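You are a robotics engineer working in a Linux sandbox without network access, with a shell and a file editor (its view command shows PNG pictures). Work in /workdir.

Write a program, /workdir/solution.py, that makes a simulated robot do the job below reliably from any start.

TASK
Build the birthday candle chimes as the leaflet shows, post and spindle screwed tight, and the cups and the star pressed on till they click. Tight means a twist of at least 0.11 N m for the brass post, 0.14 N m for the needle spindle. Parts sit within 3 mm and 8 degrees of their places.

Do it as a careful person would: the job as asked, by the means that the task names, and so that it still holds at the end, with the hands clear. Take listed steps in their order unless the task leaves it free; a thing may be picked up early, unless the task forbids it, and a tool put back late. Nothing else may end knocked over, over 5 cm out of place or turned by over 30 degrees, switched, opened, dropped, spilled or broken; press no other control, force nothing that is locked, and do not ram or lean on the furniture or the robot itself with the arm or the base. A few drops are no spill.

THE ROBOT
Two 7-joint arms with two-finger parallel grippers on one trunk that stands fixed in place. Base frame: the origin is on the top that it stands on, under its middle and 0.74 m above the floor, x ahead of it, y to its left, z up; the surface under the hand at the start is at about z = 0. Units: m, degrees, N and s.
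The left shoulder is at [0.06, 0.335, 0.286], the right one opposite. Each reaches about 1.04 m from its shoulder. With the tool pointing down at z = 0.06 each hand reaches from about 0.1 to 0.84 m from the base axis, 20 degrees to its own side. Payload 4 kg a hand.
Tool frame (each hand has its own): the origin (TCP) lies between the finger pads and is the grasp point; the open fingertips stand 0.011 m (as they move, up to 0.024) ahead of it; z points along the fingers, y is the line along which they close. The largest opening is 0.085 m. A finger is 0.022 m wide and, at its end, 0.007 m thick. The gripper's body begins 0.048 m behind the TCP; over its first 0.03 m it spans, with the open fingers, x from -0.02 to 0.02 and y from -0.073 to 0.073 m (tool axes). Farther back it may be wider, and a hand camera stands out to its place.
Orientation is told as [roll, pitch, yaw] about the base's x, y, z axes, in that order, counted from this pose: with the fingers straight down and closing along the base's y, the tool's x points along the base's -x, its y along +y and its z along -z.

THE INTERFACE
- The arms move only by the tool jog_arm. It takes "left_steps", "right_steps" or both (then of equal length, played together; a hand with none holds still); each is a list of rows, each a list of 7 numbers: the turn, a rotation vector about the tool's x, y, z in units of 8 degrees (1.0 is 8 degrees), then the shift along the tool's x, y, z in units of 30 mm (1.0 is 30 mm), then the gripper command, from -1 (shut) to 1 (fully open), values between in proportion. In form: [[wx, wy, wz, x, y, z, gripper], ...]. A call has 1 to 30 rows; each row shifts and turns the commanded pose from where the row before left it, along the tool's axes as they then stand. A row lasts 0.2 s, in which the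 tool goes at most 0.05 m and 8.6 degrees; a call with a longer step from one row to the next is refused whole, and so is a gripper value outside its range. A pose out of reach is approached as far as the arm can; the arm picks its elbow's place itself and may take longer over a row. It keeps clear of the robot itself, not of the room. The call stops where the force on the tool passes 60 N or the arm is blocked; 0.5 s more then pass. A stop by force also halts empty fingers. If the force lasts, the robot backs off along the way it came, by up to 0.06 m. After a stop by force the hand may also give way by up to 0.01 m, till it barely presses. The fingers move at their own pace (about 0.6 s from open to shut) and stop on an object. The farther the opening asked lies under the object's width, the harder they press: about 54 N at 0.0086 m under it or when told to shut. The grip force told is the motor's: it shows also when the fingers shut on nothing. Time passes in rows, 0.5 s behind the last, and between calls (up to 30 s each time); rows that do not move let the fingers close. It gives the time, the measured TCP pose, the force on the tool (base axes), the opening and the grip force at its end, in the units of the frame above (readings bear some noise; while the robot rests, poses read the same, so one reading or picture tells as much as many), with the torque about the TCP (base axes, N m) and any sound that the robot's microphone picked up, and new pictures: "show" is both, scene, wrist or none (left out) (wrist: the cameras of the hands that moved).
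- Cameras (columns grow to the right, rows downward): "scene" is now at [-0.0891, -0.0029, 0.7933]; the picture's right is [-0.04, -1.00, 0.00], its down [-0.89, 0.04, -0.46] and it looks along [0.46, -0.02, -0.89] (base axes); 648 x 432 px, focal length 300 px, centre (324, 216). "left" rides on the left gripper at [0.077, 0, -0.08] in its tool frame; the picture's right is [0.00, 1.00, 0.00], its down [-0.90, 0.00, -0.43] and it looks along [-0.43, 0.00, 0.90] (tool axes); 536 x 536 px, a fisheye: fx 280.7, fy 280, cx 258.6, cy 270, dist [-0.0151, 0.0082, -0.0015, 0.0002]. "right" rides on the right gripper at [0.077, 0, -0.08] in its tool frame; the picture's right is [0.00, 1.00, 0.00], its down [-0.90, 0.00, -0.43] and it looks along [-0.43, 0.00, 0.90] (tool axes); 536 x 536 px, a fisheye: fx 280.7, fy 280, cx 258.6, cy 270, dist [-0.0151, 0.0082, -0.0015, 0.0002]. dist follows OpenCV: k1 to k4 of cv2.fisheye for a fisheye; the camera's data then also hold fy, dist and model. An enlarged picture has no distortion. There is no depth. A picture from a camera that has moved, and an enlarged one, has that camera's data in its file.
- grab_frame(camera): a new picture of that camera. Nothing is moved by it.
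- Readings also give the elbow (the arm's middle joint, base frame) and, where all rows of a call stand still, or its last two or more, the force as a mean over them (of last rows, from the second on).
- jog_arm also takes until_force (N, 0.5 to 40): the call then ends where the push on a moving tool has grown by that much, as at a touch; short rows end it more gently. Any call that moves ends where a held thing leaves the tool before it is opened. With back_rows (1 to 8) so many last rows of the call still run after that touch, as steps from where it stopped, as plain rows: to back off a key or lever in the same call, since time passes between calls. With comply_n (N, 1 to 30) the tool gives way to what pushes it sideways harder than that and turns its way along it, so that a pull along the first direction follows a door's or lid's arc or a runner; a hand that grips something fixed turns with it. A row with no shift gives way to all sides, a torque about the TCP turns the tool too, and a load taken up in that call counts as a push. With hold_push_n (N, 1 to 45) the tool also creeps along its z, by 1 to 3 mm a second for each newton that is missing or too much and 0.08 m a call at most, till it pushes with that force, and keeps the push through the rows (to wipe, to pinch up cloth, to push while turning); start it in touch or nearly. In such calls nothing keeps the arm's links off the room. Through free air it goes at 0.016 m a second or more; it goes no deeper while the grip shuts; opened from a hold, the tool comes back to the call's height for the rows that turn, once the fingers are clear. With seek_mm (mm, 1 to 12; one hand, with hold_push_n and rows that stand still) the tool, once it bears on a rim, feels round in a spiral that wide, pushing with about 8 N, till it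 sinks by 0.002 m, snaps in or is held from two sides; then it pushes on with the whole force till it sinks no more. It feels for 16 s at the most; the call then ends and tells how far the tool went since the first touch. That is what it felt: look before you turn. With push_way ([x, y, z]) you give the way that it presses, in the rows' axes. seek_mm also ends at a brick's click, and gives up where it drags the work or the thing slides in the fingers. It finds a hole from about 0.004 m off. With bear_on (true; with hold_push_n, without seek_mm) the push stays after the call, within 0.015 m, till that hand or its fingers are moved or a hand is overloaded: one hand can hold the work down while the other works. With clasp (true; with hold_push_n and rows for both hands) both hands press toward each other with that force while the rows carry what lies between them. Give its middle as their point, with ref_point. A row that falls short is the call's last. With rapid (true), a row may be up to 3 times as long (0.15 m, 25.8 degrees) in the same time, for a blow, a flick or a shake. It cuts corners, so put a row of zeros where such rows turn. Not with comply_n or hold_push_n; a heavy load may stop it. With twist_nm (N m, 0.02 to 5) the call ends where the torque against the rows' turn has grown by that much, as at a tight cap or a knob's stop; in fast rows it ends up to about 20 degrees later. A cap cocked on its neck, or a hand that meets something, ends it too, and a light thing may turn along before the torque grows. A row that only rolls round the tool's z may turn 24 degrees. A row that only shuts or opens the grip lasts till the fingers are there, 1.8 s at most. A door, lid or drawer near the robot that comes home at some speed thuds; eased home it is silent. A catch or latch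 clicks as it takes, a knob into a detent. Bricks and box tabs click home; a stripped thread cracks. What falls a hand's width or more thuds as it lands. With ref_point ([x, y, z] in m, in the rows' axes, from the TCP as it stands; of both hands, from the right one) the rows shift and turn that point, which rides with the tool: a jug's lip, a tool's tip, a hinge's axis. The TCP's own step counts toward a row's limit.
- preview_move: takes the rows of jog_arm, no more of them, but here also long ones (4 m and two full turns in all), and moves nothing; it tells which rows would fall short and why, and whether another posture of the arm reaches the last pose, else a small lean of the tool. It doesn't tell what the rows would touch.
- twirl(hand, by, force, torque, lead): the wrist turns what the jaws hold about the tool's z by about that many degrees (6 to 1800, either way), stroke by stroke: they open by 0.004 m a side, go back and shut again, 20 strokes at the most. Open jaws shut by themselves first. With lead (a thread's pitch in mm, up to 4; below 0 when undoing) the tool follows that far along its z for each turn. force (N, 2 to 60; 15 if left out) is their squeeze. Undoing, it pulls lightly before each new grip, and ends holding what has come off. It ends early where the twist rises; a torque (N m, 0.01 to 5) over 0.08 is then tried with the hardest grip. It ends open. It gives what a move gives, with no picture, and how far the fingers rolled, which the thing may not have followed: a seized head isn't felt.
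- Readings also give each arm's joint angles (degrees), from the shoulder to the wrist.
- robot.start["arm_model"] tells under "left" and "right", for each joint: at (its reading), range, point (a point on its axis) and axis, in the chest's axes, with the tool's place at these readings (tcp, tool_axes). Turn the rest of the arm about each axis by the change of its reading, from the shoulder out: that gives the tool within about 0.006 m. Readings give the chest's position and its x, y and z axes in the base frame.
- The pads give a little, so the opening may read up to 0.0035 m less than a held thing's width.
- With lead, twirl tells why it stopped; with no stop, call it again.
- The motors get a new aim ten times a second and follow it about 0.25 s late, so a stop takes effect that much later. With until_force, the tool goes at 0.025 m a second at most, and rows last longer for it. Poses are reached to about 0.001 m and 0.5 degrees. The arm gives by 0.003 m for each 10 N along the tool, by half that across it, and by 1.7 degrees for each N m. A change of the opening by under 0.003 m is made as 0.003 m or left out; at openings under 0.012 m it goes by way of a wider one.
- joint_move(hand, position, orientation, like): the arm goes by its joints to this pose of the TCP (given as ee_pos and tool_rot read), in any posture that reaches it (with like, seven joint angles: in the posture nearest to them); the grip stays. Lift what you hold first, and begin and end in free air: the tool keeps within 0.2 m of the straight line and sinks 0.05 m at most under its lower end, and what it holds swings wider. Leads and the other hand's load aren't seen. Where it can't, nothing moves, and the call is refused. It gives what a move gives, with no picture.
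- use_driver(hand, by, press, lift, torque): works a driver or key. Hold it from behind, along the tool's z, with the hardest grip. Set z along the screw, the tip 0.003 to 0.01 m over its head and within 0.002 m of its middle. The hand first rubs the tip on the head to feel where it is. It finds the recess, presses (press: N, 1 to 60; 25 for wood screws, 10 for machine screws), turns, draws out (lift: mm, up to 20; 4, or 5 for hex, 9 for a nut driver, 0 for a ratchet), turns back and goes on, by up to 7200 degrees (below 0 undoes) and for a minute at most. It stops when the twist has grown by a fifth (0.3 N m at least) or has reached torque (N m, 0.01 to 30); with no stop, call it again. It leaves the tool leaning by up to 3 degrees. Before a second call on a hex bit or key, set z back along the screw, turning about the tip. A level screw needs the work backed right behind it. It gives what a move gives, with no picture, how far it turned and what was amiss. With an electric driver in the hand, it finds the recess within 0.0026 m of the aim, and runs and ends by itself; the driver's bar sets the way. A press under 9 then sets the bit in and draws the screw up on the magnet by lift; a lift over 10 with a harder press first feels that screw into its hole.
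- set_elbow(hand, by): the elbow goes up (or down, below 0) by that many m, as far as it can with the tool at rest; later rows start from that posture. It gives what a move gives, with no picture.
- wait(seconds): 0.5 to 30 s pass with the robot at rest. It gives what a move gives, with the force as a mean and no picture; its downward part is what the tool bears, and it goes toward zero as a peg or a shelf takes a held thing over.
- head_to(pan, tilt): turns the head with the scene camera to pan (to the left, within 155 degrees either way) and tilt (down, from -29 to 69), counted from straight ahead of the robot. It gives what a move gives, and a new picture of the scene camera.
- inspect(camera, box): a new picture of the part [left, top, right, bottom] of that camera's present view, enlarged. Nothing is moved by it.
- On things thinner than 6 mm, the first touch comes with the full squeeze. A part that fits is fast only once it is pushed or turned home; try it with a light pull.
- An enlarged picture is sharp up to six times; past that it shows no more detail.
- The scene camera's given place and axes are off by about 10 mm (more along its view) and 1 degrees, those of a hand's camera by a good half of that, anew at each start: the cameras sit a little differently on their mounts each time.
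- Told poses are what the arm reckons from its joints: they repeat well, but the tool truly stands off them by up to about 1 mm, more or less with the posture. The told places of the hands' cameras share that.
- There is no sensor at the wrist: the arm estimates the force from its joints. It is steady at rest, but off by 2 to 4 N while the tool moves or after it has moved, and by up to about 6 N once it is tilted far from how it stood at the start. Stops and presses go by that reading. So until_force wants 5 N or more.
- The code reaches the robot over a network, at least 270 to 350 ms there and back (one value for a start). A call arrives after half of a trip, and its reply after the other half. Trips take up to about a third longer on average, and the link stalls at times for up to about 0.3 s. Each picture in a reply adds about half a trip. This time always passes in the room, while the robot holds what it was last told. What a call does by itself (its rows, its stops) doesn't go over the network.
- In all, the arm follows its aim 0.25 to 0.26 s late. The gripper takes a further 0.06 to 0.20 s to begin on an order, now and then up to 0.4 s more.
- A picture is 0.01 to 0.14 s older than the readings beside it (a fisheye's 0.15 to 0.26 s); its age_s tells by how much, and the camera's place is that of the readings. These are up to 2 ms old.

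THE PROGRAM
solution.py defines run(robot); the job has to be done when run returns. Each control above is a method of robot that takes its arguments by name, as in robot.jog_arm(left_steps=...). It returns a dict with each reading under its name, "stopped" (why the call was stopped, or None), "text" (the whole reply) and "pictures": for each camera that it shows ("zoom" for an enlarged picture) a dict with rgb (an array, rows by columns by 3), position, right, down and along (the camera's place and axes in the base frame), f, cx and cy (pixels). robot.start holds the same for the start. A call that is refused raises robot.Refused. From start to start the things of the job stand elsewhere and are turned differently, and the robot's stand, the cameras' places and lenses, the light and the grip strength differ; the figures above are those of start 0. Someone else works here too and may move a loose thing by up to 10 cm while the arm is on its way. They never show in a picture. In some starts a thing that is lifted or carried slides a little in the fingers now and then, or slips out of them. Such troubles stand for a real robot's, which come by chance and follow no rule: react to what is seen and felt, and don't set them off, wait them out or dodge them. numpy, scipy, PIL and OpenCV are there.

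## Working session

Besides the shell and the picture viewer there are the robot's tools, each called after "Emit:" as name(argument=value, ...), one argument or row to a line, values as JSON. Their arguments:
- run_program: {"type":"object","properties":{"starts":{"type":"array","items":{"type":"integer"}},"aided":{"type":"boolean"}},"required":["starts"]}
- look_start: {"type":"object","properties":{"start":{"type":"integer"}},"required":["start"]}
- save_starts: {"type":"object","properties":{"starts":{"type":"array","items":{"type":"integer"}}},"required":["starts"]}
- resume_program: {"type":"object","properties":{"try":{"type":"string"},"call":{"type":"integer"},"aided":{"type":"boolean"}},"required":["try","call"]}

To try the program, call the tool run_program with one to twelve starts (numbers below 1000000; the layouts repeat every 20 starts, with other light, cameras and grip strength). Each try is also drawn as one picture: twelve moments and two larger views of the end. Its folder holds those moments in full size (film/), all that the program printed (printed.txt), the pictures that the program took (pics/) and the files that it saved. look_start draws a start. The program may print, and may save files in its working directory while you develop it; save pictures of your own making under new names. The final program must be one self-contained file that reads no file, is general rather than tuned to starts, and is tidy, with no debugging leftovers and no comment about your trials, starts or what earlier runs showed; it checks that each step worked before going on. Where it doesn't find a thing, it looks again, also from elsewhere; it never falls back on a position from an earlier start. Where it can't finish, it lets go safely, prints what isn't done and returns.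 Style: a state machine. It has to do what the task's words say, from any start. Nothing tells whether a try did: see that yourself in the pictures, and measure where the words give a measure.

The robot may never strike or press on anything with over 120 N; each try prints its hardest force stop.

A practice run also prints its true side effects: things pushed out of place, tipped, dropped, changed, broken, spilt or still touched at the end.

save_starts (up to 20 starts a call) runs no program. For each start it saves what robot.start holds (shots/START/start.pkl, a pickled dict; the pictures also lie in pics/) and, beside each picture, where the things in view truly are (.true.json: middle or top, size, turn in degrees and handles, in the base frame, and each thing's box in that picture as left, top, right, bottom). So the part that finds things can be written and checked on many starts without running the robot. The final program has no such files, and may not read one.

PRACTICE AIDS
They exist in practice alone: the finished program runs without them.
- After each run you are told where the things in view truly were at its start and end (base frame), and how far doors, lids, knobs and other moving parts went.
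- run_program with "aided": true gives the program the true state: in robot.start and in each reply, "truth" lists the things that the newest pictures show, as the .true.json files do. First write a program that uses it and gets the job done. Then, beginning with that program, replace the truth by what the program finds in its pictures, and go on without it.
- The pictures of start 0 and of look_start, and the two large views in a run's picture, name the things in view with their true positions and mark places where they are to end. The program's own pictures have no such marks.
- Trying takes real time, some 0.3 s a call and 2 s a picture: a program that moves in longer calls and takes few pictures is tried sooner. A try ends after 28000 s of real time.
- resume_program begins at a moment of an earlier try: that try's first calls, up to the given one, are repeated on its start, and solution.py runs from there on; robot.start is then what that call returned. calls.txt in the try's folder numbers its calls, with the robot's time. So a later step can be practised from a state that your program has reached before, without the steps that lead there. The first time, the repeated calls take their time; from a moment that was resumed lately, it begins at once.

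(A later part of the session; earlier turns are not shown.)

```bash
cd /workdir; cat dev/src/f_search.py dev/src/g_hand.py
```

```text
def tints_of(rgb):
    """For each of the parts' colours, how well each pixel has it, from 0 to 1."""
    red, green, blue = np.log(cv2.GaussianBlur(rgb, (0, 0), 0.8).astype(np.float32) + 2).transpose(2, 0, 1)
    green, blue, lit = green - red, blue - green, red > 3
    yellow = green - blue / 2.2
    wood = np.median(yellow[lit & (blue < -0.4)]) if (lit & (blue < -0.4)).any() else 0
    margins = [(yellow - wood - 0.08) / 0.08, np.minimum(-0.66 - green, green - blue + 0.1) / 0.12,
               np.minimum(-0.72 - green, blue - green) / 0.12, np.minimum((blue + 0.45) / 0.3, (0.08 - blue) / 0.1),
               (blue - 0.02) / 0.08]
    return np.clip(0.5 + np.array(margins), 0, 1) * lit


def edge_maps(view):
    """For each of eight directions, how clear an edge lies at or beside each pixel, from 0 to 1."""
    maps = []
    for nx, ny in ring(1, np.arange(8) * 22.5).astype(np.float32):
        strength = edge_strength(view.gradient(1.0), nx, ny)
        step = np.array([round(ny), round(nx)])
        crest = (strength >= np.roll(strength, step, (0, 1))) & (strength >= np.roll(strength, -step, (0, 1)))
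        clear = crest * strength ** 2 / (strength ** 2 + 1)
        maps.append(np.maximum(cv2.dilate(clear, np.ones((3, 3))), 0.5 * cv2.dilate(clear, np.ones((5, 5)))))
    return np.array(maps)


def resting(kind, turn, level):
    """The pose of a part so turned, with its middle over the origin and its lowest point at the level."""
    middle = turn @ kind.shape.middle
    return frame([-middle[0], -middle[1], level - (kind.shape.points @ turn[2]).min()], turn)


@functools.cache
def template(shape, way):
    """Sixty of the edge points that are seen from afar along this way, and their directions."""
    way = unit(np.array(way))
    points, ways = shape.edges(shape.middle + 0.35 * way, shape.radius / 20)
    length = np.cumsum(norm(np.cross(ways, way), axis=1))
    chosen = np.searchsorted(length, (np.arange(60) + 0.5) / 60 * length[-1])
    return points[chosen], ways[chosen]


def match(kind, pose, view, maps, tile):
    """Slides a resting part over a straight-down view's edge maps. Yields the scores and poses at the peaks."""
    margin = (maps.shape[1] - view.size[1]) // 2
    windows = np.lib.stride_tricks.sliding_window_view(maps, (tile, tile), (1, 2))
    height = np.median(apply(pose, kind.shape.points)[:, 2])

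    def placed(pixel):
        return frame(view.on_level(np.array([pixel]), height)[0] * [1, 1, 0]) @ pose

    for corner in itertools.product(*(range(0, size, tile) for size in view.size)):
        centred = placed(np.add(corner, tile // 2))
        way = unit((view.eye - apply(centred, kind.shape.middle)) @ pose[:3, :3])
        points, ways = template(kind.shape, tuple(np.round(7 * way)))
        pixels, ahead = view.project(apply(centred, [points, points + MM * ways]))
        directions = np.round(heading((ahead - pixels).T) / 22.5 + 4).astype(int) % 8
        columns, rows = np.clip(pixels + 0.5 + margin - tile // 2, 0, np.array(windows.shape[2:0:-1]) - 1).astype(int).T
        scores = windows[directions, rows, columns].sum(0, dtype=np.uint16)
        least = 0.35 * 255 * len(points)
        if scores.max() > least:
            peaks = (scores > least) & (scores == cv2.dilate(scores, np.ones((9, 9))))
            for row, column in np.argwhere(peaks):
                yield scores[row, column] / 255 / len(points), placed(np.add(corner, (column, row)))


class Sight:
    """The pictures taken from one place, of the table about a spot."""

    def __init__(self, views, spot, span):
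        self.views = views
        self.overhead = functools.cache(lambda pixel: from_above(views, spot[:2] - span, spot[:2] + span, pixel))
        self.edges = functools.cache(lambda pixel: edge_maps(self.overhead(pixel)))
        self.tints = functools.cache(lambda pixel: tints_of(self.overhead(pixel).rgb))

    def cards(self, pixel):
        """The outlines, in pixels, of the leaflets that stand behind the work."""
        view = self.overhead(pixel)
        white = np.uint8(self.tints(pixel)[WHITE] > 0.95)
        white[max(0, int(view.project([0.42, 0, 0])[1])):] = 0
        for step, size in (cv2.MORPH_CLOSE, 0.006), (cv2.MORPH_OPEN, 0.018):
            white = cv2.morphologyEx(white, step, np.ones([int(size / pixel) | 1] * 2))
        outlines = cv2.findContours(white, cv2.RETR_EXTERNAL, cv2.CHAIN_APPROX_SIMPLE)[0]
        return [cv2.convexHull(outline)[:, 0] for outline in outlines if cv2.contourArea(outline) * pixel ** 2 > 0.001]

    def card_points(self):
        """Points on the leaflets, which lean back from their lower edges."""
        feet = [self.overhead(0.00125).on_level(outline, 0) for outline in self.cards(0.00125)]
        feet = np.vstack([np.zeros((0, 3)), *(along_lines(foot, np.roll(foot, 1, 0), 0.015)[0] for foot in feet)])
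        return (feet + np.arange(0, 0.26, 0.015)[:, None, None] * [0.6, 0, 1]).reshape(-1, 3)

    def candidates(self, kind, rests, known):
        """Scores and rough poses of what looks like the kind and is none of the known things."""
        pixel = 0.00125 if kind.shape.radius < 0.06 else 0.0025
        view = self.overhead(pixel)
        tint = cv2.dilate(self.tints(pixel)[list(kind.tints)].max(0), np.ones((5, 5)))
        taken = np.zeros(tint.shape, np.uint8)
        cv2.fillPoly(taken, self.cards(pixel), 1)
        for thing in known:
            points = thing.points
            points = points[view.frames(points) & (points[:, 2] > (0.024 if thing.kind in SLABS else -1))]
            taken[tuple(view.project(points).round().astype(int).T[::-1])] = 1
        taken = cv2.dilate(taken, np.ones((5, 5)))
        weighted = np.uint8(self.edges(pixel) * (55 + 200 * tint) * (1 - 0.8 * taken))
        maps = np.pad(weighted, ((0, 0), (150, 150), (150, 150)))
        for rest in rests:
            period = 360 if any(rest) else kind.period
            sway = kind.shape.radius * (1 if kind.period else np.sin(np.radians(rest[1])))
            for yaw in np.linspace(0, period, int(np.radians(period) * sway / (3.5 * pixel)) + 1, endpoint=False):
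                pose = resting(kind, rot("xyz", [*rest, yaw]), 0.006)
                heights = apply(pose, kind.shape.points)[:, 2]
                tile = int(np.clip(1.5 * (view.eye[2] - heights.mean()) / heights.std(), 20, 112))
                yield from match(kind, pose, view, maps, tile)


def discover(kind, count, rests, sights, known):
    """Up to so many things of the kind in the sights, apart from the known ones, each with its views."""
    rough = [(score, pose, sight) for sight in sights for score, pose in sight.candidates(kind, rests, known)]
    rough.sort(key=lambda candidate: -candidate[0])
    spots, fits = [], []
    for score, pose, sight in rough:
        if score < 0.6 * rough[0][0]:
            break
        marks = apply(pose, [kind.shape.middle, kind.shape.middle + 0.02 * Z])
        tried = next((spot for spot in spots if norm(spot[0][1][0] - marks[0]) < 0.02), [])
        if not tried and len(spots) < count + 3:
            spots.append(tried)
        elif len(tried) in (0, 3) or any(s is sight and norm(marks - m, axis=1).max() < 0.007 for s, m in tried):
            continue
        tried.append((sight, marks))
        views = [view for view in sight.views if view.frames(marks).any()] or sight.views
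        found = fit(kind.shape, pose, known_to([5, 5, 10], [12, 12, 8], lever=marks[0] - pose[:3, 3]), views)
        fits.append((score + found.score, Thing(kind, found.pose), views))
    things = []
    for score, thing, views in sorted(fits, key=lambda found: -found[0]):
        if score > 1.1 and all(norm(thing.middle[:2] - other.middle[:2]) > 0.02 for other, _ in things):
            things.append((thing, views))
    return things[:count]


def nearest_rest(kind, pose):
    """The pose tipped about the part's middle into the nearest way in which it can lie flat."""
    spins = rot("z", np.arange(0, 360, kind.period or 2)[:, None])
    ups = (rot("xy", kind.rests)[:, 2] @ spins).reshape(-1, 3) @ pose[:3, :3].T
    middle = frame(kind.shape.middle)
    return tipped(pose @ middle, ups[ups[:, 2].argmax()], Z) @ inv(middle)


def grounded(kind, pose, eye, level):
    """The pose moved along the line of sight till the part touches the level, and the lever to where it does."""
    for _ in range(3):
        points = apply(pose, kind.shape.points)
        heights = points[:, 2] - level(points)
        lever = points[heights.argmin()] - pose[:3, 3]
        way = apply(pose, kind.shape.middle) - eye
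        pose = frame(-way / way[2] * heights.min()) @ pose
    return pose, lever


def locate(kind, guess, views, others):
    """Fits a loose part. One picture tells its distance badly, so the ways in which it may rest are tried."""
    def refined(start, level, shift, turn):
        pose, lever = grounded(kind, start, views[-1].eye, level)
        return fit(kind.shape, pose, known_to(shift, turn, lever=lever), views, others, 2 * MM)

    top = functools.partial(ground, others)
    free = fit(kind.shape, guess, known_to([4, 4, 6], 8, lever=guess[:3, :3] @ kind.shape.middle), views, others)
    sunk = grounded(kind, free.pose, views[-1].eye, top)[0][2, 3] > free.pose[2, 3] + 3 * MM
    options = [(0, refined(free.pose, top, [2, 2, 0.5], 3)), (-0.3 if sunk else -0.16, free)]
    flat = nearest_rest(kind, free.pose)
    if apart(flat, free.pose)[1] < 35:
        options.append((0.06, refined(flat, top, [2, 2, 0.1], [0.3, 0.3, 4])))
        if kind.holder and angle(flat[:3, 2], Z) < 1:
            options.append((0.1, refined(flat, lambda _: kind.holder * MM, [2, 2, 0.1], [0.5, 0.5, 4])))
    odds, found = max(options, key=lambda option: option[0] + option[1].score)
    return found._replace(score=found.score + min(odds, 0))


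def holders(kind, parts, sights, others):
    """The board under the bracket or the rack under the candles, which lie one way round or the other."""
    if kind is BRACKET and parts:
        holder, spot, way = BOARD, parts[0].pose[:3, 3], parts[0].pose[:3, 0]
    elif kind is CANDLE and len(parts) > 1:
        a, b = max(itertools.combinations([part.middle for part in parts], 2), key=lambda pair: norm(pair[0] - pair[1]))
        holder, spot, way = RACK, (a + b) / 2, b - a
    else:
        return []
    views = [view for sight in sights for view in sight.views]
    guesses = [frame(spot * [1, 1, 0], rot("z", heading(way) + turn)) for turn in (0, 180)]
    prior = known_to([4, 4, 0.1], [0.05, 0.05, 2])
    fits = [fit(holder.shape, guess, prior, views, others, 8 * MM) for guess in guesses]
    return [Thing(holder, max(fits, key=lambda found: found.score).pose)]


# The hands

NEAR = 35  # how many mm short of a part the hand stops for a last look
LIFT = 0.03  # how far a part is lifted straight up before it is carried


class Trouble(Exception):
    """Something did not go as planned."""


class Cramped(Trouble):
    """An arm has no room to go on."""


def fingertip(opening):
    """How many mm the fingertips stand ahead of the TCP."""
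    return np.interp(opening, [21, 38, 60, 85], [23.5, 22.7, 19.1, 10.9])


class Hand:
    """Boxes in the tool's frame that hold the hand between two openings, its load and all that is behind them.

    A box is given by its least and greatest x, its least and greatest y to either side, and its front.
    """

    def __init__(self, closed, opened, load=None):
        inner, outer, tip = closed / 2, opened / 2, fingertip(closed)
        boxes = [(-11, 11, inner, outer + 7.5, tip), (-7.5, 7.5, inner, outer + 14, tip - 6.5),
                 (-14, 14, inner, outer + 32, tip - 38), (-22, 22, -77, 77, -46),
                 (-58, 102, -20, 20, -78), (-42, 42, -42, 42, -95), (-47, 82, -52, 52, -126)]
        self.boxes = np.array(boxes, np.float32) * MM
        if load is not None:
            (left, _, _), (right, side, front) = load.min(0), np.maximum(load, load * [1, -1, 1]).max(0)
            self.boxes = np.vstack([self.boxes, np.float32([left, right, -side, side, front])])
        self.corners = np.array([(x, side * y, box[4]) for box in self.boxes
                                 for x in box[:2] for y in box[2:4] for side in (1, -1)])

    def corners_at(self, tools):
        return self.corners @ np.swapaxes(tools[..., :3, :3], -1, -2) + tools[..., None, :3, 3]

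    def gaps(self, tools, points):
        """For each pose of the tool, how far the nearest of the points lies outside the boxes."""
        gaps, points = [], np.float32(points.T)
        for some in np.array_split(np.float32(tools), len(tools) // 20 + 1):
            x, y, z = np.moveaxis(np.swapaxes(some[:, :3, :3], 1, 2) @ (points - some[:, :3, 3:]), 1, 0)
            y = np.abs(y)
            outside = (functools.reduce(np.maximum, (x0 - x, x - x1, y0 - y, y - y1, z - front))
                       for x0, x1, y0, y1, front in self.boxes)
            gaps.append(np.maximum(functools.reduce(np.minimum, outside), -0.41 - z).min(1, initial=1))
        return np.concatenate(gaps)

    def way_up(self, tool, obstacles):
        """The pose, or one behind it, from which the hand rises best clear of things, and the gap that it keeps."""
        backs = np.array([tool @ at(0, 0, -distance) for distance in range(0, 101 if tool[2, 2] > -0.998 else 1, 20)])
        columns = np.array([[raised(pose, height) for height in np.arange(0, 0.2, 0.02)] for pose in backs])
        gaps = self.gaps(columns.reshape(-1, 4, 4), obstacles).reshape(len(backs), -1)
        gaps = np.minimum(gaps.min(1), np.minimum.accumulate(gaps[:, 0] - min(gaps[0, 0] - 0.008, 0)))
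        best = np.minimum(gaps, 0.008).argmax()
        return backs[best], gaps[best]

    def hides(self, points, eye):
        hidden = np.zeros(len(points), bool)
        for (x0, x1, y0, y1, front), side in itertools.product(self.boxes[:4], (1, -1)):
            near, far, _ = through_box(points, eye, np.array([x0 - MM, side * (y0 - MM / 2), -0.08]),
                                       np.array([x1 + MM, side * (y1 + MM), front + MM]))
            hidden |= far > near
        return hidden


def crowding(margin):
    """No cost from a margin of 1 upward, and an endless one where there is no margin."""
    return np.where(margin > 0, 2 * (1 - np.minimum(margin, 1)) ** 2, np.inf)


def lean_and_yaw(tool):
    lean = swing(-Z, tool[:3, 2])
    return lean, heading(Rotation.from_rotvec(-lean).apply(-tool[:3, 0]))


def stepped(start, end, shift, turn):
    """Poses on the straight way to the end, at most so many mm and degrees apart."""
    twist, (far, round_) = between(start, end), apart(start, end)
    count = max(1, math.ceil(far / shift), math.ceil(round_ / turn))
    return [nudge(start, twist * k / count) for k in range(1, count + 1)]


class Arm:
    UPPER, FORE, HAND = 0.421, 0.3145, 0.3095
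    CRUISE = 0.125  # the least height of the hand and its load on their way
    AHEAD = 0.58  # how far ahead they swing at most, unless they start or end farther

    def __init__(self, robot, side):
        self.robot, self.side, self.sign = robot, side, 1 if side == "left" else -1
        self.shoulder = np.array([0.06, 0.335 * self.sign, 0.286])
        self.home = frame([0.24, 0.71 * self.sign, 0.36]) @ turned("z", 180) @ DOWN
        self.opening, self.load, self.held = 85, None, None
        self.snapped = self.cramped = self.calibrated = False
        self.note(robot.start)
        self.lens = robot.start["pictures"][side]
        axes = Rotation.from_matrix(np.transpose([self.lens[axis] for axis in ("right", "down", "along")]))
        self.camera = inv(self.pose) @ frame(self.lens["position"], axes.as_matrix())

    def note(self, reply):
        """Takes in a reply's readings."""
        def reading(name):
            return np.array(reply[f"{self.side}_{name}"], float)

        self.pose = frame(reading("ee_pos"), rot("xyz", reading("tool_rot"))) @ DOWN
        self.width, self.squeeze = reading("width") / MM, reading("finger_force")
        self.force, self.torque = reading("contact_force"), reading("ft_torque")
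        self.swivel, self.roll = self.sign * reading("joint angles")[[2, 6]]
        self.snapped |= bool(re.search(r"heard:.*(snap|click)", reply.get("text", "")))
        if self.load:
            self.load.pose = self.pose @ self.held
            if self.squeeze < 4 or self.width < self.opening + 0.5:
                lost, self.load = self.load, None
                raise Trouble(f"the {lost.kind.name} has left the fingers")

    def close_on(self, grip):
        self.open_to(grip.width - grip.squeeze)
        if self.squeeze < 5 or abs(self.width - grip.width) > 3:
            raise Trouble(f"the fingers closed to {self.width:.0f} mm instead of {grip.width:.0f} mm")

    def take(self, part, grasp):
        """Counts the part as held. Closing has centred it between the fingers."""
        self.load, self.held = part, inv(grasp)
        self.held[[0, 2], 3] += (inv(self.pose) @ part.pose @ grasp)[[0, 2], 3]

    @property
    def hand(self):
        return Hand(self.width, self.width, apply(self.held, self.load.kind.shape.points) if self.load else None)

    # Moving

    def row(self, turn=(0, 0, 0), shift=(0, 0, 0), opening=None):
        grip = (self.opening if opening is None else opening) / 42.5 - 1
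        return [float(value) for value in (*np.divide(turn, 8), *np.divide(shift, 30), grip)]

    def rows(self, path, shift, turn):
        poses = [self.pose]
        for end in path:
            poses += stepped(poses[-1], end, shift, turn)
        twists = (between(HERE, inv(a) @ b) for a, b in zip(poses, poses[1:]))
        return [self.row(np.degrees(twist[3:]), twist[:3] / MM) for twist in twists]

    def jog(self, rows, **options):
        """Plays the rows. Tells why they were stopped, if they were."""
        for first in range(0, len(rows), 30):
            reply = self.robot.jog_arm(**{f"{self.side}_steps": rows[first:first + 30]}, **options)
            self.note(reply)
            if "out of reach" in reply["text"] or "leant on" in reply["text"]:
                self.cramped = True
                raise Cramped(f"the {self.side} arm has no room to go on")
            if reply["stopped"]:
                return reply["stopped"]
        return None

    def move(self, *path, pace=46):
        stopped = self.jog(self.rows(path, pace, 8.3))
        if not stopped and max(apart(self.pose, path[-1])) > 3:
            stopped = self.jog(self.rows(path[-1:], pace, 8.3))
        if stopped or max(apart(self.pose, path[-1])) > 5:
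            raise Trouble(f"the {self.side} hand did not get there: {stopped or 'it fell short'}")

    def settle(self, goal):
        """Goes to a goal close by, and once more if it misses by much."""
        self.move(goal, pace=8)
        if norm(between(self.pose, goal)[:2]) > 0.35 * MM:
            self.move(goal)

    def feel(self, *path, pace=1.5, force=6):
        """Goes along the path till the tool touches something. Tells whether it did."""
        return bool(self.jog(self.rows(path, pace, 2), until_force=force))

    def rolls(self, degrees):
        count = math.ceil(abs(degrees) / 23.9)
        return [self.row(turn=(0, 0, degrees / count)) for _ in range(count)]

    def lift(self, height):
        self.jog(self.rows([raised(self.pose, height)], 8, 8))

    def wheel_about(self, axis, degrees):
        """Turns the tool clockwise about an upright axis through the point, from wherever it stands."""
        self.jog(self.rows([frame(axis) @ turned("z", -degrees) @ frame(-axis) @ self.pose], 30, 8))

    def push(self, force, **options):
        """Presses straight down."""
        self.jog([self.row()] * 5, hold_push_n=force, push_way=(-self.pose[2, :3]).tolist(), **options)

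    def ease(self, force):
        """Rises till the tool presses down with little more than that force."""
        for _ in range(3):
            if self.force[2] > force + 5:
                self.lift(0.25 * MM * (self.force[2] - force))

    def open_to(self, opening):
        if opening != self.opening:
            self.opening = min(opening, 85)
            self.jog([self.row()])

    def let_go(self, opening):
        self.load = None
        self.open_to(opening)

    def back_off(self):
        self.move(self.pose @ at(0, 0, -NEAR), pace=12)

    def twist_about(self, axis):
        """The torque on the resting tool about an upright axis through the point."""
        return (self.torque + np.cross(self.pose[:3, 3] - axis, self.force))[2]

    # Finding the way

    def wrist(self, tools):
        return tools[..., :3, 3] - self.HAND * tools[..., :3, 2] - self.shoulder

    def ahead(self, tools):
        """How far ahead of the robot the hand or the wrist stands at each pose of the tool."""
        wrist = self.wrist(tools) + self.shoulder
        return np.maximum(self.hand.corners_at(tools)[..., 0].max(-1), wrist[..., 0] + 0.05)

    def wrist_angles(self, tools):
        """How far the wrist is bent and rolled when the elbow is up."""
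        wrist = self.wrist(tools)
        reach, way = norm(wrist, axis=-1, keepdims=True), unit(wrist)
        along = (self.UPPER ** 2 - self.FORE ** 2 + reach ** 2) / (2 * reach)
        up = np.sqrt(np.maximum(self.UPPER ** 2 - along ** 2, 0))
        forearm = wrist - along * way - up * unit(Z - way * way[..., 2:])
        hinge = np.cross(tools[..., :3, 2], forearm)
        return angle(forearm, tools[..., :3, 2]), heading([(hinge * tools[..., :3, k]).sum(-1) for k in (1, 0)])

    def strain(self, tools):
        """How awkward each pose of the tool is for the arm; endless where it is out of reach."""
        wrist, (bend, roll) = self.wrist(tools), self.wrist_angles(tools)
        reach, out = norm(wrist, axis=-1), wrist[..., 0] + 1j * self.sign * wrist[..., 1]
        to_other_shoulder = abs(out * np.clip((-0.67j / out).real, 0, 1) + 0.67j)
        margins = [(reach - 0.25) / 0.06, (0.73 - reach) / 0.07, (112 - bend) / 25, bend / 30, (165 - abs(roll)) / 45,
                   (abs(out) - 0.04) / 0.12, (out.real + np.maximum(out.imag - 0.1, 0)) / 0.15,
                   (to_other_shoulder - 0.11) / 0.09]
        return crowding(np.array(margins)).sum(0)

    def effort(self, tools):
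        """The strain of working at each pose, which includes coming down to it."""
        above = tools.copy()
        above[..., 2, 3] = np.maximum(tools[..., 2, 3] + 0.06, 0.17)
        return (self.strain(tools) + self.strain(above)) / 2

    def arc(self, start, end, turn, via_upright):
        """Poses at cruising height or over it that carry the wrist round the shoulder, while the tool turns so far."""
        (lean, yaw), (last_lean, _) = lean_and_yaw(start), lean_and_yaw(end)
        first, last = (complex(*self.wrist(pose)[:2]) for pose in (start, end))
        poses = []
        for share in np.linspace(0, 1, 11):
            weights = np.clip(np.array([1 - share, share]) * (1 + via_upright) - via_upright, 0, 1)
            leaning = Rotation.from_rotvec(weights @ [lean, last_lean]).as_matrix()
            pose = frame(turn=leaning @ rot("z", yaw + share * turn)) @ DOWN
            wrist = first * (last / first) ** share
            pose[:3, 3] = self.shoulder + [wrist.real, wrist.imag, 0] + self.HAND * pose[:3, 2]
            pose[2, 3] = start[2, 3] + share * (end[2, 3] - start[2, 3])
            poses.append(pose)
        poses = np.array(poses)
        ahead = self.ahead(poses)
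        poses[:, 0, 3] -= (ahead - max(self.AHEAD, ahead[0], ahead[-1])).clip(0)
        poses[:, 2, 3] += (self.CRUISE - self.hand.corners_at(poses)[..., 2].min(-1)).clip(0)
        return poses

    def best_arc(self, start, end):
        """The arc that strains the arm least and keeps the wrist's roll in range."""
        def cost(option):
            poses, turn, via_upright = option
            rolls = np.unwrap(self.wrist_angles(np.concatenate([[self.pose], poses, [end]]))[1], period=360)
            beyond = np.abs(self.roll + rolls - rolls[0]).max() - 150
            return np.minimum(self.strain(poses), 6).mean() + max(beyond, 0) / 15 + abs(turn) / 900 + 0.5 * via_upright

        least = wrap(lean_and_yaw(end)[1] - lean_and_yaw(start)[1])
        ways = itertools.product((least, least + 360, least - 360), (False, True))
        return min(((self.arc(start, end, *way), *way) for way in ways), key=cost)[0]

    def ways(self, goal, obstacles):
        """Poses that lead up, over the things and down to the goal: first at one height, then as low as they can."""
        hand, tall = self.hand, obstacles[obstacles[:, 2] > 0.09]
        start, end = (hand.way_up(pose, obstacles)[0] for pose in (self.pose, goal))
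        low = self.best_arc(start, end)
        for stretch in (low[k:k + 2] for k in range(len(low) - 1)):
            for height in np.arange(0.1, 0.44, 0.02):
                stretch[:, 2, 3] = np.maximum(stretch[:, 2, 3], height)
                if hand.gaps(np.array([stretch[0], *stepped(*stretch, 25, 12)]), tall).min() > 0.015:
                    break
        level = [raised(pose, max(0, low[1:-1, 2, 3].max() - pose[2, 3])) for pose in low]
        for arc in level, low:
            path = [self.pose]
            for pose in start, *arc, end, goal:
                if max(apart(path[-1], pose)) > 12 or pose is goal:
                    path.append(pose)
            yield path[1:]

    def attempt(self, *path, pace=30):
        """Goes along the path as far as the arm has room. Tells whether that was all the way."""
        with contextlib.suppress(Cramped):
            self.jog(self.rows(path, pace, 8.3))
        return apart(self.pose, path[-1])[0] < 8

    def rise(self, height, obstacles):
        """Goes up clear of things. Where the arm has no room for that, it edges toward the middle of its reach."""
        for _ in range(5):
            clear = self.hand.way_up(self.pose, obstacles)[0]
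            if self.attempt(clear, raised(clear, max(0, height - clear[2, 3]))):
                return
            ways = heading(0.42 * X - self.wrist(self.pose)) + np.array([0, 25, -25, 50, -50, 75, -75])
            asides = np.array([frame([*step, 0]) @ self.pose for step in ring(0.04, ways)])
            free = asides[self.hand.gaps(asides, obstacles) > 6 * MM]
            if not len(free) or not self.attempt(free[0]):
                return

    def unwind(self, goal, obstacles):
        """Brings the arm back into its elbow-up posture, high above the table and toward the goal."""
        self.rise(0.4, obstacles)
        if self.pose[2, 3] < 0.3:
            raise Trouble(f"the {self.side} hand cannot rise")
        way = float(np.clip(heading(self.wrist(goal)), -50, 50))
        place = [*(self.shoulder[:2] + ring(0.42, way)[0]).tolist(), 0.4]
        self.note(self.robot.joint_move(hand=self.side, position=place, orientation=[0, 0, wrap(180 + way)],
                                        like=[-self.sign * way, 15, 0, 75, 0, 90, 0]))
        self.cramped = False

    def route(self, goal, obstacles):
        """The way to the goal, if the arm can go it."""
        if self.cramped or abs(self.swivel) > 55 and not self.load:
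            self.unwind(goal, obstacles)
        for path in self.ways(goal, obstacles):
            with contextlib.suppress(self.robot.Refused):
                preview = self.robot.preview_move(**{f"{self.side}_steps": self.rows(path, 1000, 90)})
                if "every row is in reach" in preview["text"]:
                    return path
        return None

    def travel(self, goals, obstacles):
        """Goes to the first of the goals that it can reach, and tells which that is."""
        for _ in range(2):
            for number, goal in enumerate(goals):
                path = self.route(goal, obstacles)
                if path:
                    self.move(*path)
                    return number
            self.cramped = True
        raise Trouble(f"the {self.side} arm finds no way there")

    # Looking

    def vantage(self, spot, distance, slant, yaw, lean=0):
        """The tool's pose from which the camera sees the spot so far off and so many degrees toward the fingers."""
        seen = self.camera[:3, 3] + distance * rot("y", -slant) @ Z
        return frame(spot) @ turned("yz", [-lean, yaw]) @ DOWN @ frame(-seen)

    def look(self, spot, span):
        """An enlarged picture of what lies about the spot."""
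        local = apply(inv(self.pose @ self.camera), spot)
        rays = (local[:2] + ring(span / 2 * math.sqrt(2), [45, 135, 225, 315])) / max(local[2], 0.02)
        radii = np.arctan(norm(rays, axis=1, keepdims=True)) * self.lens["f"]
        pixels = unit(rays) * radii + (self.lens["cx"], self.lens["cy"])
        size = min(self.lens["rgb"].shape[:2])
        half = int(np.clip(np.abs(pixels - pixels.mean(0)).mean(), size / 12, size / 2))
        column, row = np.clip(pixels.mean(0), half, size - half).astype(int).tolist()
        reply = self.robot.inspect(camera=self.side, box=[column - half, row - half, column + half, row + half])
        picture = reply["pictures"]["zoom"]
        return View(picture["rgb"], self.pose @ self.camera, picture["f"], (picture["cx"] - 0.5, picture["cy"] - 0.5),
                    [(Hand(self.width, self.width), self.pose)])
```

```bash
cd /workdir; cat dev/src/h_plan.py
```

```text
# Planning grasps

Plan = namedtuple("Plan", "cost arm grip grasp place")
Plan.__doc__ = """How to pick a part up: the tool's pose in the part's frame, and at the seat if it can go there."""
TURNS = np.arange(0, 360, 15)
SLANTS = -60, -52, -45, -30, -15, 0, 15, 30, 45, 52, 60, 68, 75, 90
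OVERTURNED = 105  # the tilt from which a part is set upright before it goes to its seat


def grasp(grip, turn, slant, across, depth):
    """The tool's pose in a part's frame.

    The tool is turned about the part's axis and slanted from it. The middle of the gripped
    stretch lies so many mm across the pads and so deep between them.
    """
    return (at(0, 0, (grip.low + grip.high) / 2) @ turned("yz", [slant, turn]) @ DOWN
            @ at(-across, 0, depth - fingertip(grip.width)))


def from_the_top(grip, turn):
    return grasp(grip, turn, 0, 0, (grip.high - grip.low) / 2)


@functools.cache
def grasps(kind, slants):
    """The tool's poses in the part's frame by turn and style, and what each costs for being a poor hold."""
    grip, points = kind.grip, kind.shape.points
    stretch = np.linspace(grip.low, grip.high, 20)[:, None] * MM * Z
    styles, costs = [], []
    for slant, across, depth in itertools.product(slants, (0, -4, 4, -7, 7, -9, 9), (-1, 0.5, 2, 3, 4.5, 6, 8, 12)):
        style = grasp(grip, 0, slant, across, depth)
        x, _, z = apply(inv(style), stretch).T / MM
        inset = np.minimum(11 - np.abs(x), fingertip(grip.width) - z)
        covered = np.clip(inset / 4, 0, 1).mean() * max(1, (grip.high - grip.low) / 16)
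        if covered > 0.3:
            styles.append(style)
            costs.append(2 * max(0, 1 - covered) + (across / 12) ** 2 + 0.3 * (slant < 0))
    tools = np.array([turned("z", turn) for turn in TURNS])[:, None] @ styles
    hand, gaps = Hand(grip.width + 6, grip.opening), np.full(tools.shape[:2], -1.0)
    for row, turn in enumerate(TURNS):
        if turn in grip.turns:
            own = apply(turned("z", -turn), points)
            own[np.abs(own[:, 1]) < (grip.width / 2 + 0.3) * MM, 1] = 0
            gaps[row] = hand.gaps(np.array(styles), own) if kind.period or not row else gaps[0]
    return tools, costs + crowding((gaps - 0.3 * MM) / (2 * MM))


class Surroundings:
    """What the hand has to keep clear of."""

    def __init__(self, things, cards):
        self.things = things
        points = np.vstack([np.zeros((0, 3)), *(thing.points for thing in things)])
        self.sides = np.array([points[:, 1].min(initial=0) - 0.02, points[:, 1].max(initial=0) + 0.02])
        self.wall = cards[:, 0].min(initial=0.55) + 0.2
        self.points = np.vstack([points[points[:, 2] > 2 * MM], cards])
        self.coarse = self.points[np.unique(np.round(self.points / 0.008), axis=0, return_index=True)[1]]

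    def near(self, spot):
        """The points that a hand at the spot could meet: all close ones, and fewer of the tall far ones."""
        distances = norm(self.coarse - spot, axis=1)
        far = (distances > 0.05) & (distances < 0.45) & (self.coarse[:, 2] > max(0.026, spot[2] - 0.04))
        return np.vstack([self.points[norm(self.points - spot, axis=1) < 0.055], self.coarse[far]])

    def costs(self, arm, grip, tools, costs=0):
        """What it costs to have the hand on a part at each of the poses; endless where it cannot be.

        Nothing is known of the table beyond the kit's sides, so the hand keeps high there if it can.
        """
        hand, lean = grip.hand, angle(tools[..., :3, 2], -Z)
        corners = hand.corners_at(tools)
        beyond = np.maximum(self.sides[0] - corners[..., 1], corners[..., 1] - self.sides[1]) * (corners[..., 2] < 0.14)
        costs = (costs + arm.effort(tools) + np.where(lean < 80, (lean / 50) ** 2, np.inf)
                 + crowding((self.wall - 0.06 - (arm.wrist(tools) + arm.shoulder)[..., 0]) / 0.08)
                 + (beyond.max(-1).clip(0) / 0.05) ** 2 + ((0.08 - corners[..., 0].min(-1)).clip(0) / 0.05) ** 2)
        gaps = corners[..., 2].min(-1)
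        hopeful = (gaps > 0) & np.isfinite(costs)
        if hopeful.any():
            spot = apply(tools[hopeful][costs[hopeful].argmin()], 0.015 * Z)
            heights = corners[hopeful][..., 2] - ground(self.things, corners[hopeful])
            gaps[hopeful] = np.minimum(heights.min(-1), hand.gaps(tools[hopeful], self.near(spot)))
        return costs + crowding(hopeful * (gaps - 0.7 * MM) / (3.5 * MM))

    def hemmed_in(self, grip, tool):
        """What it costs that there is little room to come down to the tool's pose, or to lift a part from it."""
        gap = min(grip.hand.way_up(pose, self.coarse)[1] for pose in (tool @ at(0, 0, -NEAR), raised(tool, LIFT)))
        return np.clip((0.006 - gap) / 0.003, 0, 6)


def alike(tools, tool):
    """Which of the poses are turned nearly as the one."""
    return (tools[..., :3, :3] * tool[:3, :3]).sum((-1, -2)) > 1 + 2 * math.cos(math.radians(25))


def best_apart(costs, tools, count):
    """The indices of up to so many cheap poses, no two of them turned nearly alike."""
    costs = costs.copy()
    for _ in range(count):
        best = np.unravel_index(costs.argmin(), costs.shape)
        if np.isfinite(costs[best]):
            yield best
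            costs[alike(tools, tools[best])] = np.inf


def easiest(arm, tools, costs):
    """The few best of the tool's poses. Of two that cost the same, the one with less rolling comes first."""
    return [tools[best] for best in best_apart(costs + abs(arm.wrist_angles(tools)[1] - arm.roll) / 300, tools, 4)]


def spins(kind):
    """Which turns about its axis a part may have in its seat."""
    return TURNS % 90 == 0 if kind.period else TURNS >= 0


def levelled(part):
    """The part's pose. A turned part is taken to lie with its y axis level."""
    axis = part.pose[:3, 2]
    return part.pose if part.kind.period else frame(part.pose[:3, 3], rot("yz", [angle(axis, Z), heading(axis)]))


def plans(arm, part, seat, around):
    """Grasps that suit both where the part lies and its seat, and some that only serve to lay it elsewhere."""
    grip, (tools, costs) = part.kind.grip, grasps(part.kind, SLANTS)
    picks, places = levelled(part) @ tools, raised(seat.pose, seat.step.loose * MM) @ tools
    picking = around.costs(arm, grip, picks, costs)
    placing = around.costs(arm, grip, places, np.where(np.isfinite(picking.min(0)), 0, np.inf))
    first, last = arm.wrist_angles(picks)[1], arm.wrist_angles(places)[1]
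    both = picking[:, None] + placing + (abs(first - arm.roll)[:, None] + abs(last - first[:, None])) / 400
    turns = np.arange(len(TURNS))
    both[~spins(part.kind)[turns - turns[:, None]]] = np.inf
    for turn, style in best_apart(both.min(1), picks, 4):
        costs = both[turn, :, style]
        pick, place = picks[turn, style], places[costs.argmin(), style]
        cost = costs.min() + around.hemmed_in(grip, pick) + around.hemmed_in(grip, place)
        yield Plan(cost, arm, grip, inv(part.pose) @ pick, place)
    for best in best_apart(picking, picks, 3):
        yield Plan(picking[best] + around.hemmed_in(grip, picks[best]), arm, grip, inv(part.pose) @ picks[best], None)


def righted(part, grip, grasp):
    """How a part is turned as it is laid down: as it lay or, if it is overturned, as upright as the hand can get it."""
    if part.tilt < OVERTURNED:
        return part.pose[:3, :3]
    ups = rot("yz", list(itertools.product(range(120, 181, 5), TURNS))) @ Z @ grasp[:3, :3].T
    lowest = (part.kind.shape.points @ ups.T).min(0)
    clear = (grip.hand.corners_at(grasp) @ ups.T).min(0) > lowest + 2 * MM
    return tipped(HERE, ups[(ups[:, 2] + 2 * clear).argmax()], Z)[:3, :3]


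def pinch(tip, points):
    """The width and the tool's pose for fingertips there, and how poor the hold is. None if the pads would not hold."""
    x, y, z = apply(inv(tip), points).T / MM
    met, near = (abs(x) < 8) & (z < -1.5), (abs(x) < 13) & (z < 1)
    if not met.any() or not 10 < np.ptp(y[near]) < min(np.ptp(y[met]) + 1, 70):
        return None
    low, high = y[met].min(), y[met].max()
    contacts = [np.c_[x, z][met & (abs(y - side) < 0.8)] for side in (low, high)]
    first, second = (contact.mean(0) for contact in contacts)
    skew, depth = norm(first - second) / (high - low), min(-contact[:, 1].min() for contact in contacts)
    tool = tip @ at(0, (low + high) / 2, -fingertip(high - low))
    poor = 3 / depth + 6 * skew + ((first + second)[0] / 16) ** 2 + 3 * (np.ptp(y[near]) - (high - low))
    return (high - low, tool, poor) if skew < 0.25 else None


def pinches(arm, part, around):
    """Grasps wherever the pads meet a part from opposite sides. They serve to lay it elsewhere."""
    points, span, found = part.points, int(part.kind.shape.radius / MM / 3) + 3, []
    for lean in (45, -45, 55, -55) * bool(part.tilt > OVERTURNED + 30) + (0, 25, -25, 40, -40):
        for turn in TURNS + heading(part.pose[:, 2]):
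            foot = frame([*part.middle[:2], points[:, 2].min()]) @ turned("z", turn)
            if np.isinf(arm.effort(foot @ turned("y", lean) @ DOWN @ at(0, 0, -28))):
                continue
            for across, height in itertools.product(3 * np.arange(-span, span + 1), (2.5, 5, 9, 14.5, 17)):
                hold = pinch(foot @ at(across, 0, height + abs(lean) / 6) @ turned("y", lean) @ DOWN, points)
                if hold:
                    grip, tool = Grip(hold[0], 4), hold[1]
                    cost = around.costs(arm, grip, tool[None], hold[2] + (across / 25) ** 2 + height % 12 / 10)[0]
                    if part.tilt > OVERTURNED and np.isfinite(cost):
                        cost += max(0, angle(righted(part, grip, inv(part.pose) @ tool)[:, 2], Z) - 55) / 12
                    found.append(Plan(cost, arm, grip, inv(part.pose) @ tool, None))
        if any(plan.cost < 4 for plan in found):
            break
    if found:
        for best, in best_apart(np.array([plan.cost for plan in found]), np.array([plan.grasp for plan in found]), 4):
            plan = found[best]
            yield plan._replace(cost=plan.cost + around.hemmed_in(plan.grip, part.pose @ plan.grasp))


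def retakes(arms, lying, seat, around):
    """For a part that lies in the open: an arm, a pose of its tool on the part that suits the seat, and the cost."""
    grip, (tools, costs) = lying.kind.grip, grasps(lying.kind, SLANTS)
    picks = levelled(lying) @ tools
    lowest = grip.hand.corners_at(picks)[..., 2].min(-1)
    costs = costs + crowding((lowest - 0.7 * MM) / (3.5 * MM)) + (angle(picks[..., :3, 2], -Z) / 50) ** 2
    for arm in arms:
        placing = around.costs(arm, grip, seat.pose @ tools[spins(lying.kind)], np.where(costs.min(0) < 9, 0, np.inf))
        for best in best_apart(costs + placing.min(0), picks, 3):
            yield arm, picks[best], (costs + placing.min(0))[best]


def open_spots(radius, around):
    """Level spots among the kit with room for a part of that radius, and what each costs for being crowded."""
    spots = np.mgrid[0.18:0.46:0.03, around.sides[0] + 0.06:around.sides[1] - 0.06:0.03, :1].reshape(3, -1).T
    rims = ground(around.things, spots[:, None] + np.c_[ring(radius + 0.015, TURNS), 0 * TURNS])
    spots[:, 2] = rims[:, 0]
    spots = spots[(np.ptp(rims, axis=1) == 0) & (spots[:, 2] < 0.02)]

    def room(height):
        offsets = (around.coarse - spot for spot in spots)
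        return np.array([norm(off[off[:, 2] > height, :2], axis=1).min(initial=1) for off in offsets])

    return spots, crowding((room(0.002) - radius) / 0.04) + 2 * crowding(room(0.12) / 0.14)


def lay_downs(arm, arms, turn, seat, around):
    """Poses of the tool that put the held part, so turned, down where and so heading that it is easy to take up."""
    kind, hold = arm.load.kind, Grip(arm.width)
    spots, costs = open_spots(kind.shape.radius, around)
    places = np.array([frame(spot) for spot in spots]).reshape(-1, 1, 4, 4) @ [turned("z", yaw) for yaw in TURNS]
    tools = places @ resting(kind, turn, 0) @ inv(arm.held)
    lying = Thing(kind, resting(kind, nearest_rest(kind, frame(turn=turn))[:3, :3], 0))
    again = list(retakes(arms, lying, seat, around))
    rough = functools.reduce(np.minimum, (cost + other.effort(places @ pick) for other, pick, cost in again), 20)
    hopeful = np.argsort((rough + costs[:, None] + arm.effort(tools)).min(1))[:25]

    def retaking(poses):
        costs = (around.costs(other, kind.grip, poses @ raised(pick, 5 * MM), cost) for other, pick, cost in again)
        return functools.reduce(np.minimum, costs, 20)

    costs = [costs[k] + around.costs(arm, hold, raised(tools[k], 4 * MM)) + retaking(places[k]) for k in hopeful]
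    return easiest(arm, tools[hopeful], np.array(costs)) if costs else []
```

```bash
cd /workdir; sed -n 1,300p dev/src/i_job.py
```

```text
# The job

State = Enum("State", "CALIBRATE SURVEY CHOOSE FIND PLAN APPROACH PICK CARRY INSERT SET_DOWN CHECK "
                      "PRESS SCREW TIGHTEN REVIEW INSPECT RECOVER FINISH DONE")

SEEN = 0.36  # the least score of a fit that shows a part to be there
SEARCH_ORDER = BRACKET, WHEEL, POST, CANDLE, BELL, CUP, SPINDLE, STAR
STANCES = (-95, 15, 0.27), (-30, -8, 0.27), (30, 0, 0.19), (95, 15, 0.27)  # yaw, lean and distance of a camera
RELAY = 5  # what it costs to lay a part elsewhere first
STROKE, ADVANCE = 270, 0.75 * MM  # how far the wrist rolls at a time, and how far either thread goes in that
YAWS = range(-90, 90, 15)  # by how much the base may have turned when it was pushed
TRIES = 16  # rounds without progress after which the job is given up


class Job:
    """The state machine. Each state is a method that does its work and names the next state."""

    def __init__(self, robot):
        self.robot = robot
        self.arms = Arm(robot, "left"), Arm(robot, "right")
        self.things, self.cards = [], np.zeros((0, 3))
        self.base = self.part = self.seat = self.chosen = self.lay = None
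        self.views = []
        self.surveys = self.tries = self.progress = 0

    def run(self):
        state = State.CALIBRATE
        while state is not State.DONE:
            try:
                state = getattr(self, state.name.lower())()
            except (Trouble, self.robot.Refused) as trouble:
                print(f"{state.name.lower()}: {trouble}")
                self.tries += 1
                state = State.RECOVER if self.tries < TRIES else State.FINISH

    # What is known

    def of_kind(self, kind):
        return [thing for thing in self.things if thing.kind is kind]

    def others(self, part):
        return [thing for thing in self.things if thing is not part and thing is not self.arm.load]

    def around(self, part=None):
        return Surroundings(self.others(part), self.cards)

    def assembly(self):
        return [self.base, *(thing for thing in self.things if thing.seat)]

    def shift_assembly(self, old, new):
        """Moves the base and all that is on it, as one of these things was seen to have moved."""
        for thing in self.assembly():
            thing.pose = new @ inv(old) @ thing.pose

    def correct(self, thing, pose):
        """Takes in where a thing of the assembly was seen: the base may have slid, and the thing may have turned."""
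        self.shift_assembly(HERE, frame((apply(pose, thing.kind.shape.middle) - thing.middle) * [1, 1, 0]))
        if thing.kind.period:
            thing.pose = frame(thing.pose[:3, 3], rot("z", heading(pose[:, 0])))

    def refit(self, thing, views, shift, tilt):
        """Fits a thing of the assembly. The wheel and the star are free to turn."""
        prior = known_to(shift, [tilt, tilt, 6 if thing.kind.period else 0.1], lever=thing.middle - thing.pose[:3, 3])
        others = [other for other in self.things if other is not thing]
        return max((fit(thing.kind.shape, thing.pose @ turned("z", yaw), prior, views, others)
                    for yaw in ((0, -15, 15) if thing.kind in (WHEEL, STAR) else (0,))), key=lambda found: found.score)

    def sits(self, part, view):
        found = self.refit(part, [view], 1.5, 3)
        off = apply(found.pose, part.kind.shape.middle) - part.middle
        return found.score > SEEN and norm(off) < 3 * MM and angle(found.pose[:3, 2], Z) < 8

    def free_seats(self, step):
        seats = [Seat(step, carrier, n) for carrier in self.of_kind(step.carrier) for n in range(len(step.places))]
        return [seat for seat in seats if seat not in [thing.seat for thing in self.things]]

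    def in_place(self, step):
        return [part for part in self.of_kind(step.kind) if part.seat and (part.fast or not step.hold)]

    # Getting about

    def use(self, arm):
        """Changes to that arm, after parking the other."""
        if arm is not self.arm:
            self.go(self.arm.home)
            self.arm = arm

    def go(self, *goals):
        return self.arm.travel(goals, self.around().coarse)

    def sight(self, y):
        """Looks over a stretch of the table from high above."""
        self.go(frame([0.283, y, 0.33]) @ turned("z", 180) @ DOWN)
        views = [self.arm.look([x, y + aside, 0], 0.28) for x in (0.2, 0.45) for aside in (-0.125, 0.125)]
        return Sight(views, np.array([0.33, y]), 0.27)

    def watch(self, thing, distance, lean, earlier=()):
        """Takes the camera to where it sees the thing well, and from another side than in the earlier views."""
        arm, spot, around = self.arm, thing.middle, self.around()
        bodies = [(other.kind.shape, other.pose) for other in self.others(thing)]
        tools = np.array([arm.vantage(spot, distance + more, 0, yaw, lean)
                          for more in (0, 0.06, 0.12) for yaw in TURNS])
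        eyes, marks = (tools @ arm.camera)[:, :3, 3], thing.points[::len(thing.points) // 20]
        gaps = np.minimum(arm.hand.gaps(tools, around.coarse), around.wall - arm.ahead(tools))
        costs = (arm.strain(tools) + crowding((gaps - 0.015) / 0.02) + 10 * (norm(eyes - spot, axis=1) - distance)
                 + [4 * hidden(marks, eye, bodies).mean() for eye in eyes])
        for view in earlier:
            costs += crowding(0.01 + angle(eyes - spot, view.eye - spot) / 60)
        self.go(*easiest(arm, tools, costs))

    def close_up(self, thing):
        return self.arm.look(thing.middle, max(0.07, 2.5 * thing.kind.shape.radius))

    def bases(self):
        """Looks for the base over the middle of the table, then to either side. Yields its poses and views."""
        for y in 0, 0.2, -0.2:
            for base, views in discover(BASE, 1, BASE.rests, [self.sight(y)], []):
                yield frame(base.pose[:3, 3] * [1, 1, 0], rot("z", heading(base.pose[:, 0]))), views
        raise Trouble("the base is not to be seen")

    def find_base(self):
        for pose, views in self.bases():
            self.shift_assembly(HERE, frame((pose - self.base.pose)[:3, 3]))
            if self.follow_base(views, 12, YAWS):
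                return

    def follow_base(self, views, shift, yaws=(0,)):
        """Finds the base with all that is on it, up to so many mm from where it is expected. Tells if it is there."""
        shape, prior = joined(self.assembly()), known_to([shift, shift, 0.01], [0.01, 0.01, 4])
        load = [self.arm.load] if self.arm.load else []
        fits = [fit(shape, self.base.pose @ turned("z", yaw), prior, views, load, shift * MM) for yaw in yaws]
        best = max(fits, key=lambda found: found.score - apart(found.pose, self.base.pose)[1] / 2000)
        if best.score > SEEN:
            self.shift_assembly(self.base.pose, best.pose)
        return best.score > SEEN

    def confirm(self, part, views):
        """Makes sure that the part sits in its place. If the views do not show that, it looks from other sides."""
        closer = []
        while not any(self.sits(part, view) for view in closer[-1:] or views):
            if len(closer) == 3:
                self.part, part.pose, part.seat = part, self.refit(part, closer, 6, 15).pose, None
                raise Trouble(f"the {part.kind.name} does not sit in its place")
            self.watch(part, 0.2, 35, closer)
            self.follow_base([self.arm.look(self.base.middle, 0.22)], 8)
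            closer.append(self.close_up(part))

    def take_hold(self, grip, options):
        """Puts the open hand round the seated part, at the best of the poses that the options give for an arm.

        Gives the tool's pose in the part's frame.
        """
        part, offers = self.part, [(arm, *options(arm)) for arm in self.arms]
        arm, tools, costs = min(offers, key=lambda offer: offer[2].min() + (offer[0] is not self.arm))
        self.use(arm)
        goals = easiest(arm, tools, costs)
        arm.open_to(grip.opening)
        grasp = inv(part.pose) @ goals[self.go(*(goal @ at(0, 0, -NEAR) for goal in goals))]
        found = self.refit(part, [self.close_up(part)], [2, 2, 0.7], 1)
        if found.score < SEEN - 0.1:
            raise Trouble(f"the {part.kind.name} is not where it was")
        self.correct(part, found.pose)
        self.reach_in(part.pose @ grasp)
        return grasp

    def from_above(self, arm):
        hold = self.part.seat.step.hold
        tools = self.part.pose @ [from_the_top(hold, turn) for turn in hold.turns]
        return tools, self.around(self.part).costs(arm, hold, tools)

    def reach_in(self, tool):
        """Goes the last stretch to a part, gently."""
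        arm = self.arm
        if arm.feel(tool @ at(0, 0, -0.7 * NEAR), tool, pace=2.5, force=8):
            if apart(arm.pose, tool)[0] > 3.5:
                raise Trouble("the fingers met something on their way")
            arm.move(raised(arm.pose, 0.7 * MM))

    def release(self):
        self.arm.let_go(self.arm.width + ROOM)
        self.arm.back_off()

    # States that look

    def calibrate(self):
        """Learns from pictures of the base how each hand's camera sits."""
        self.use(self.arms[1])
        self.base = Thing(BASE, next(self.bases())[0])
        self.things = [self.base]
        for arm in reversed(self.arms):
            if not arm.calibrated:
                self.use(arm)
                spot, views = self.base.middle, []
                for yaw, lean, distance in STANCES:
                    yaw += heading(arm.shoulder - spot)
                    self.go(*(arm.vantage(spot, distance + 0.02 + more, 15, yaw, lean) for more in (0, 0.05, 0.1)))
                    views.append(arm.look(spot, 0.21))
                error, pose, scores = calibration(views, self.base.pose)
                if min(scores) < SEEN:
                    raise Trouble("the pictures of the base do not agree")
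                arm.camera, arm.calibrated, self.base.pose = arm.camera @ error, True, pose
        return State.SURVEY

    def survey(self):
        """Looks over the whole table for the parts that are not known, each time from other places."""
        shift = (0, 0.1, -0.1)[self.surveys % 3]
        sights = []
        for y in (0.16, 0.48, -0.48, -0.16)[::self.arm.sign]:
            self.use(self.arms[y < 0])
            sights.append(self.sight(y + shift))
        self.cards = np.vstack([sight.card_points() for sight in sights])
        for kind in SEARCH_ORDER:
            missing = kind.count - len(self.of_kind(kind))
            rests = tuple({*kind.usual, *kind.rests}) if self.surveys else kind.usual
            for part, views in discover(kind, missing, rests, sights, self.things) if missing else []:
                part.pose = locate(kind, part.pose, views, self.things).pose
                self.things.append(part)
            if not self.surveys:
                self.things += holders(kind, self.of_kind(kind), sights, self.things)
        self.surveys += 1
        return State.CHOOSE

    def find(self):
        """Looks down on the part and its neighbours, for they may have been moved."""
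        part, kind = self.part, self.part.kind
        self.watch(part, 0.26, 0)
        wide = self.arm.look(part.middle, 0.32)
        for other in self.others(part):
            if other.kind.grip and not other.seat and norm((other.middle - part.middle)[:2]) < 0.13:
                found = locate(other.kind, other.pose, [wide], [t for t in self.others(other) if t is not part])
                other.pose = found.pose if found.score > SEEN else other.pose
        sights, others, fits = [Sight([wide], part.middle, 0.17)], self.others(part), []
        strayed = part.failures or self.surveys > 1
        fallen_in = [Thing(kind, raised(seat.pose, seat.step.loose * MM)) for seat in self.free_seats(self.seat.step)]
        guesses = [part, *(thing for thing in fallen_in if norm((thing.middle - part.middle)[:2]) < 0.03)]
        for rests in kind.usual, *([rest] for rest in kind.rests if rest not in kind.usual):
            guesses += [thing for thing, _ in discover(kind, 1, rests, sights, others)]
            for guess in guesses[len(fits):]:
                view = self.close_up(guess)
                fits.append((locate(kind, guess.pose, [view], others), view))
            found, view = max(fits, key=lambda option: option[0].score)
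            if found.score > SEEN + 0.1 and not strayed:
                break
        if found.score < SEEN:
            self.things.remove(part)
            raise Trouble(f"no {kind.name} lies where one was expected")
        part.pose, self.views = found.pose, [view]
        return State.PLAN

    def check(self):
        """Looks whether the part that was just let go sits in its place."""
        self.confirm(self.part, [self.close_up(self.part)])
        return State.CHOOSE

    def review(self):
        """Looks where the base stands, after anything that may have moved it."""
        self.watch(self.base, 0.3, 0)
        if not self.follow_base([self.arm.look(self.base.middle, 0.26)], 8, YAWS):
            self.find_base()
        return State.CHOOSE

    def inspect(self):
        """Looks the finished chimes over from three sides."""
        views = []
        for _ in range(3):
            self.watch(self.of_kind(SPINDLE)[0], 0.3, 45, views)
            views.append(self.arm.look(self.base.middle + 0.1 * Z, 0.28))
        self.follow_base(views, 4)
        for part in self.assembly()[1:]:
            if not part.fast:
                self.confirm(part, views)
        return State.FINISH

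    # States that decide

    def delay(self, arm, part):
        """How late the part's turn comes with that arm. The part at hand and any that lies on the base come first."""
        span = max(norm((thing.middle - arm.shoulder)[:2]) for thing in (part, self.base))
        urgent = part is self.part or norm((part.middle - self.base.middle)[:2]) < 0.085
        return span + 0.08 * (arm is not self.arm) + 2 * (len(part.failures) // 3) - urgent

    def choose(self):
        """Takes up the first of the leaflet's steps that is not done."""
        progress = sum(bool(thing.seat) + thing.fast for thing in self.things)
        self.tries = 0 if progress > self.progress else self.tries + 1
        self.progress, self.chosen = max(progress, self.progress), None
        if self.tries >= TRIES:
            return State.FINISH
        for step in STEPS:
            for part in self.of_kind(step.kind):
                if part.seat and step.hold and not part.fast:
                    self.part = part
                    return State.SCREW if step.twist else State.PRESS
            seats, loose = self.free_seats(step), [part for part in self.of_kind(step.kind) if not part.seat]
            if seats and not loose:
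                return State.SURVEY
            if seats:
```

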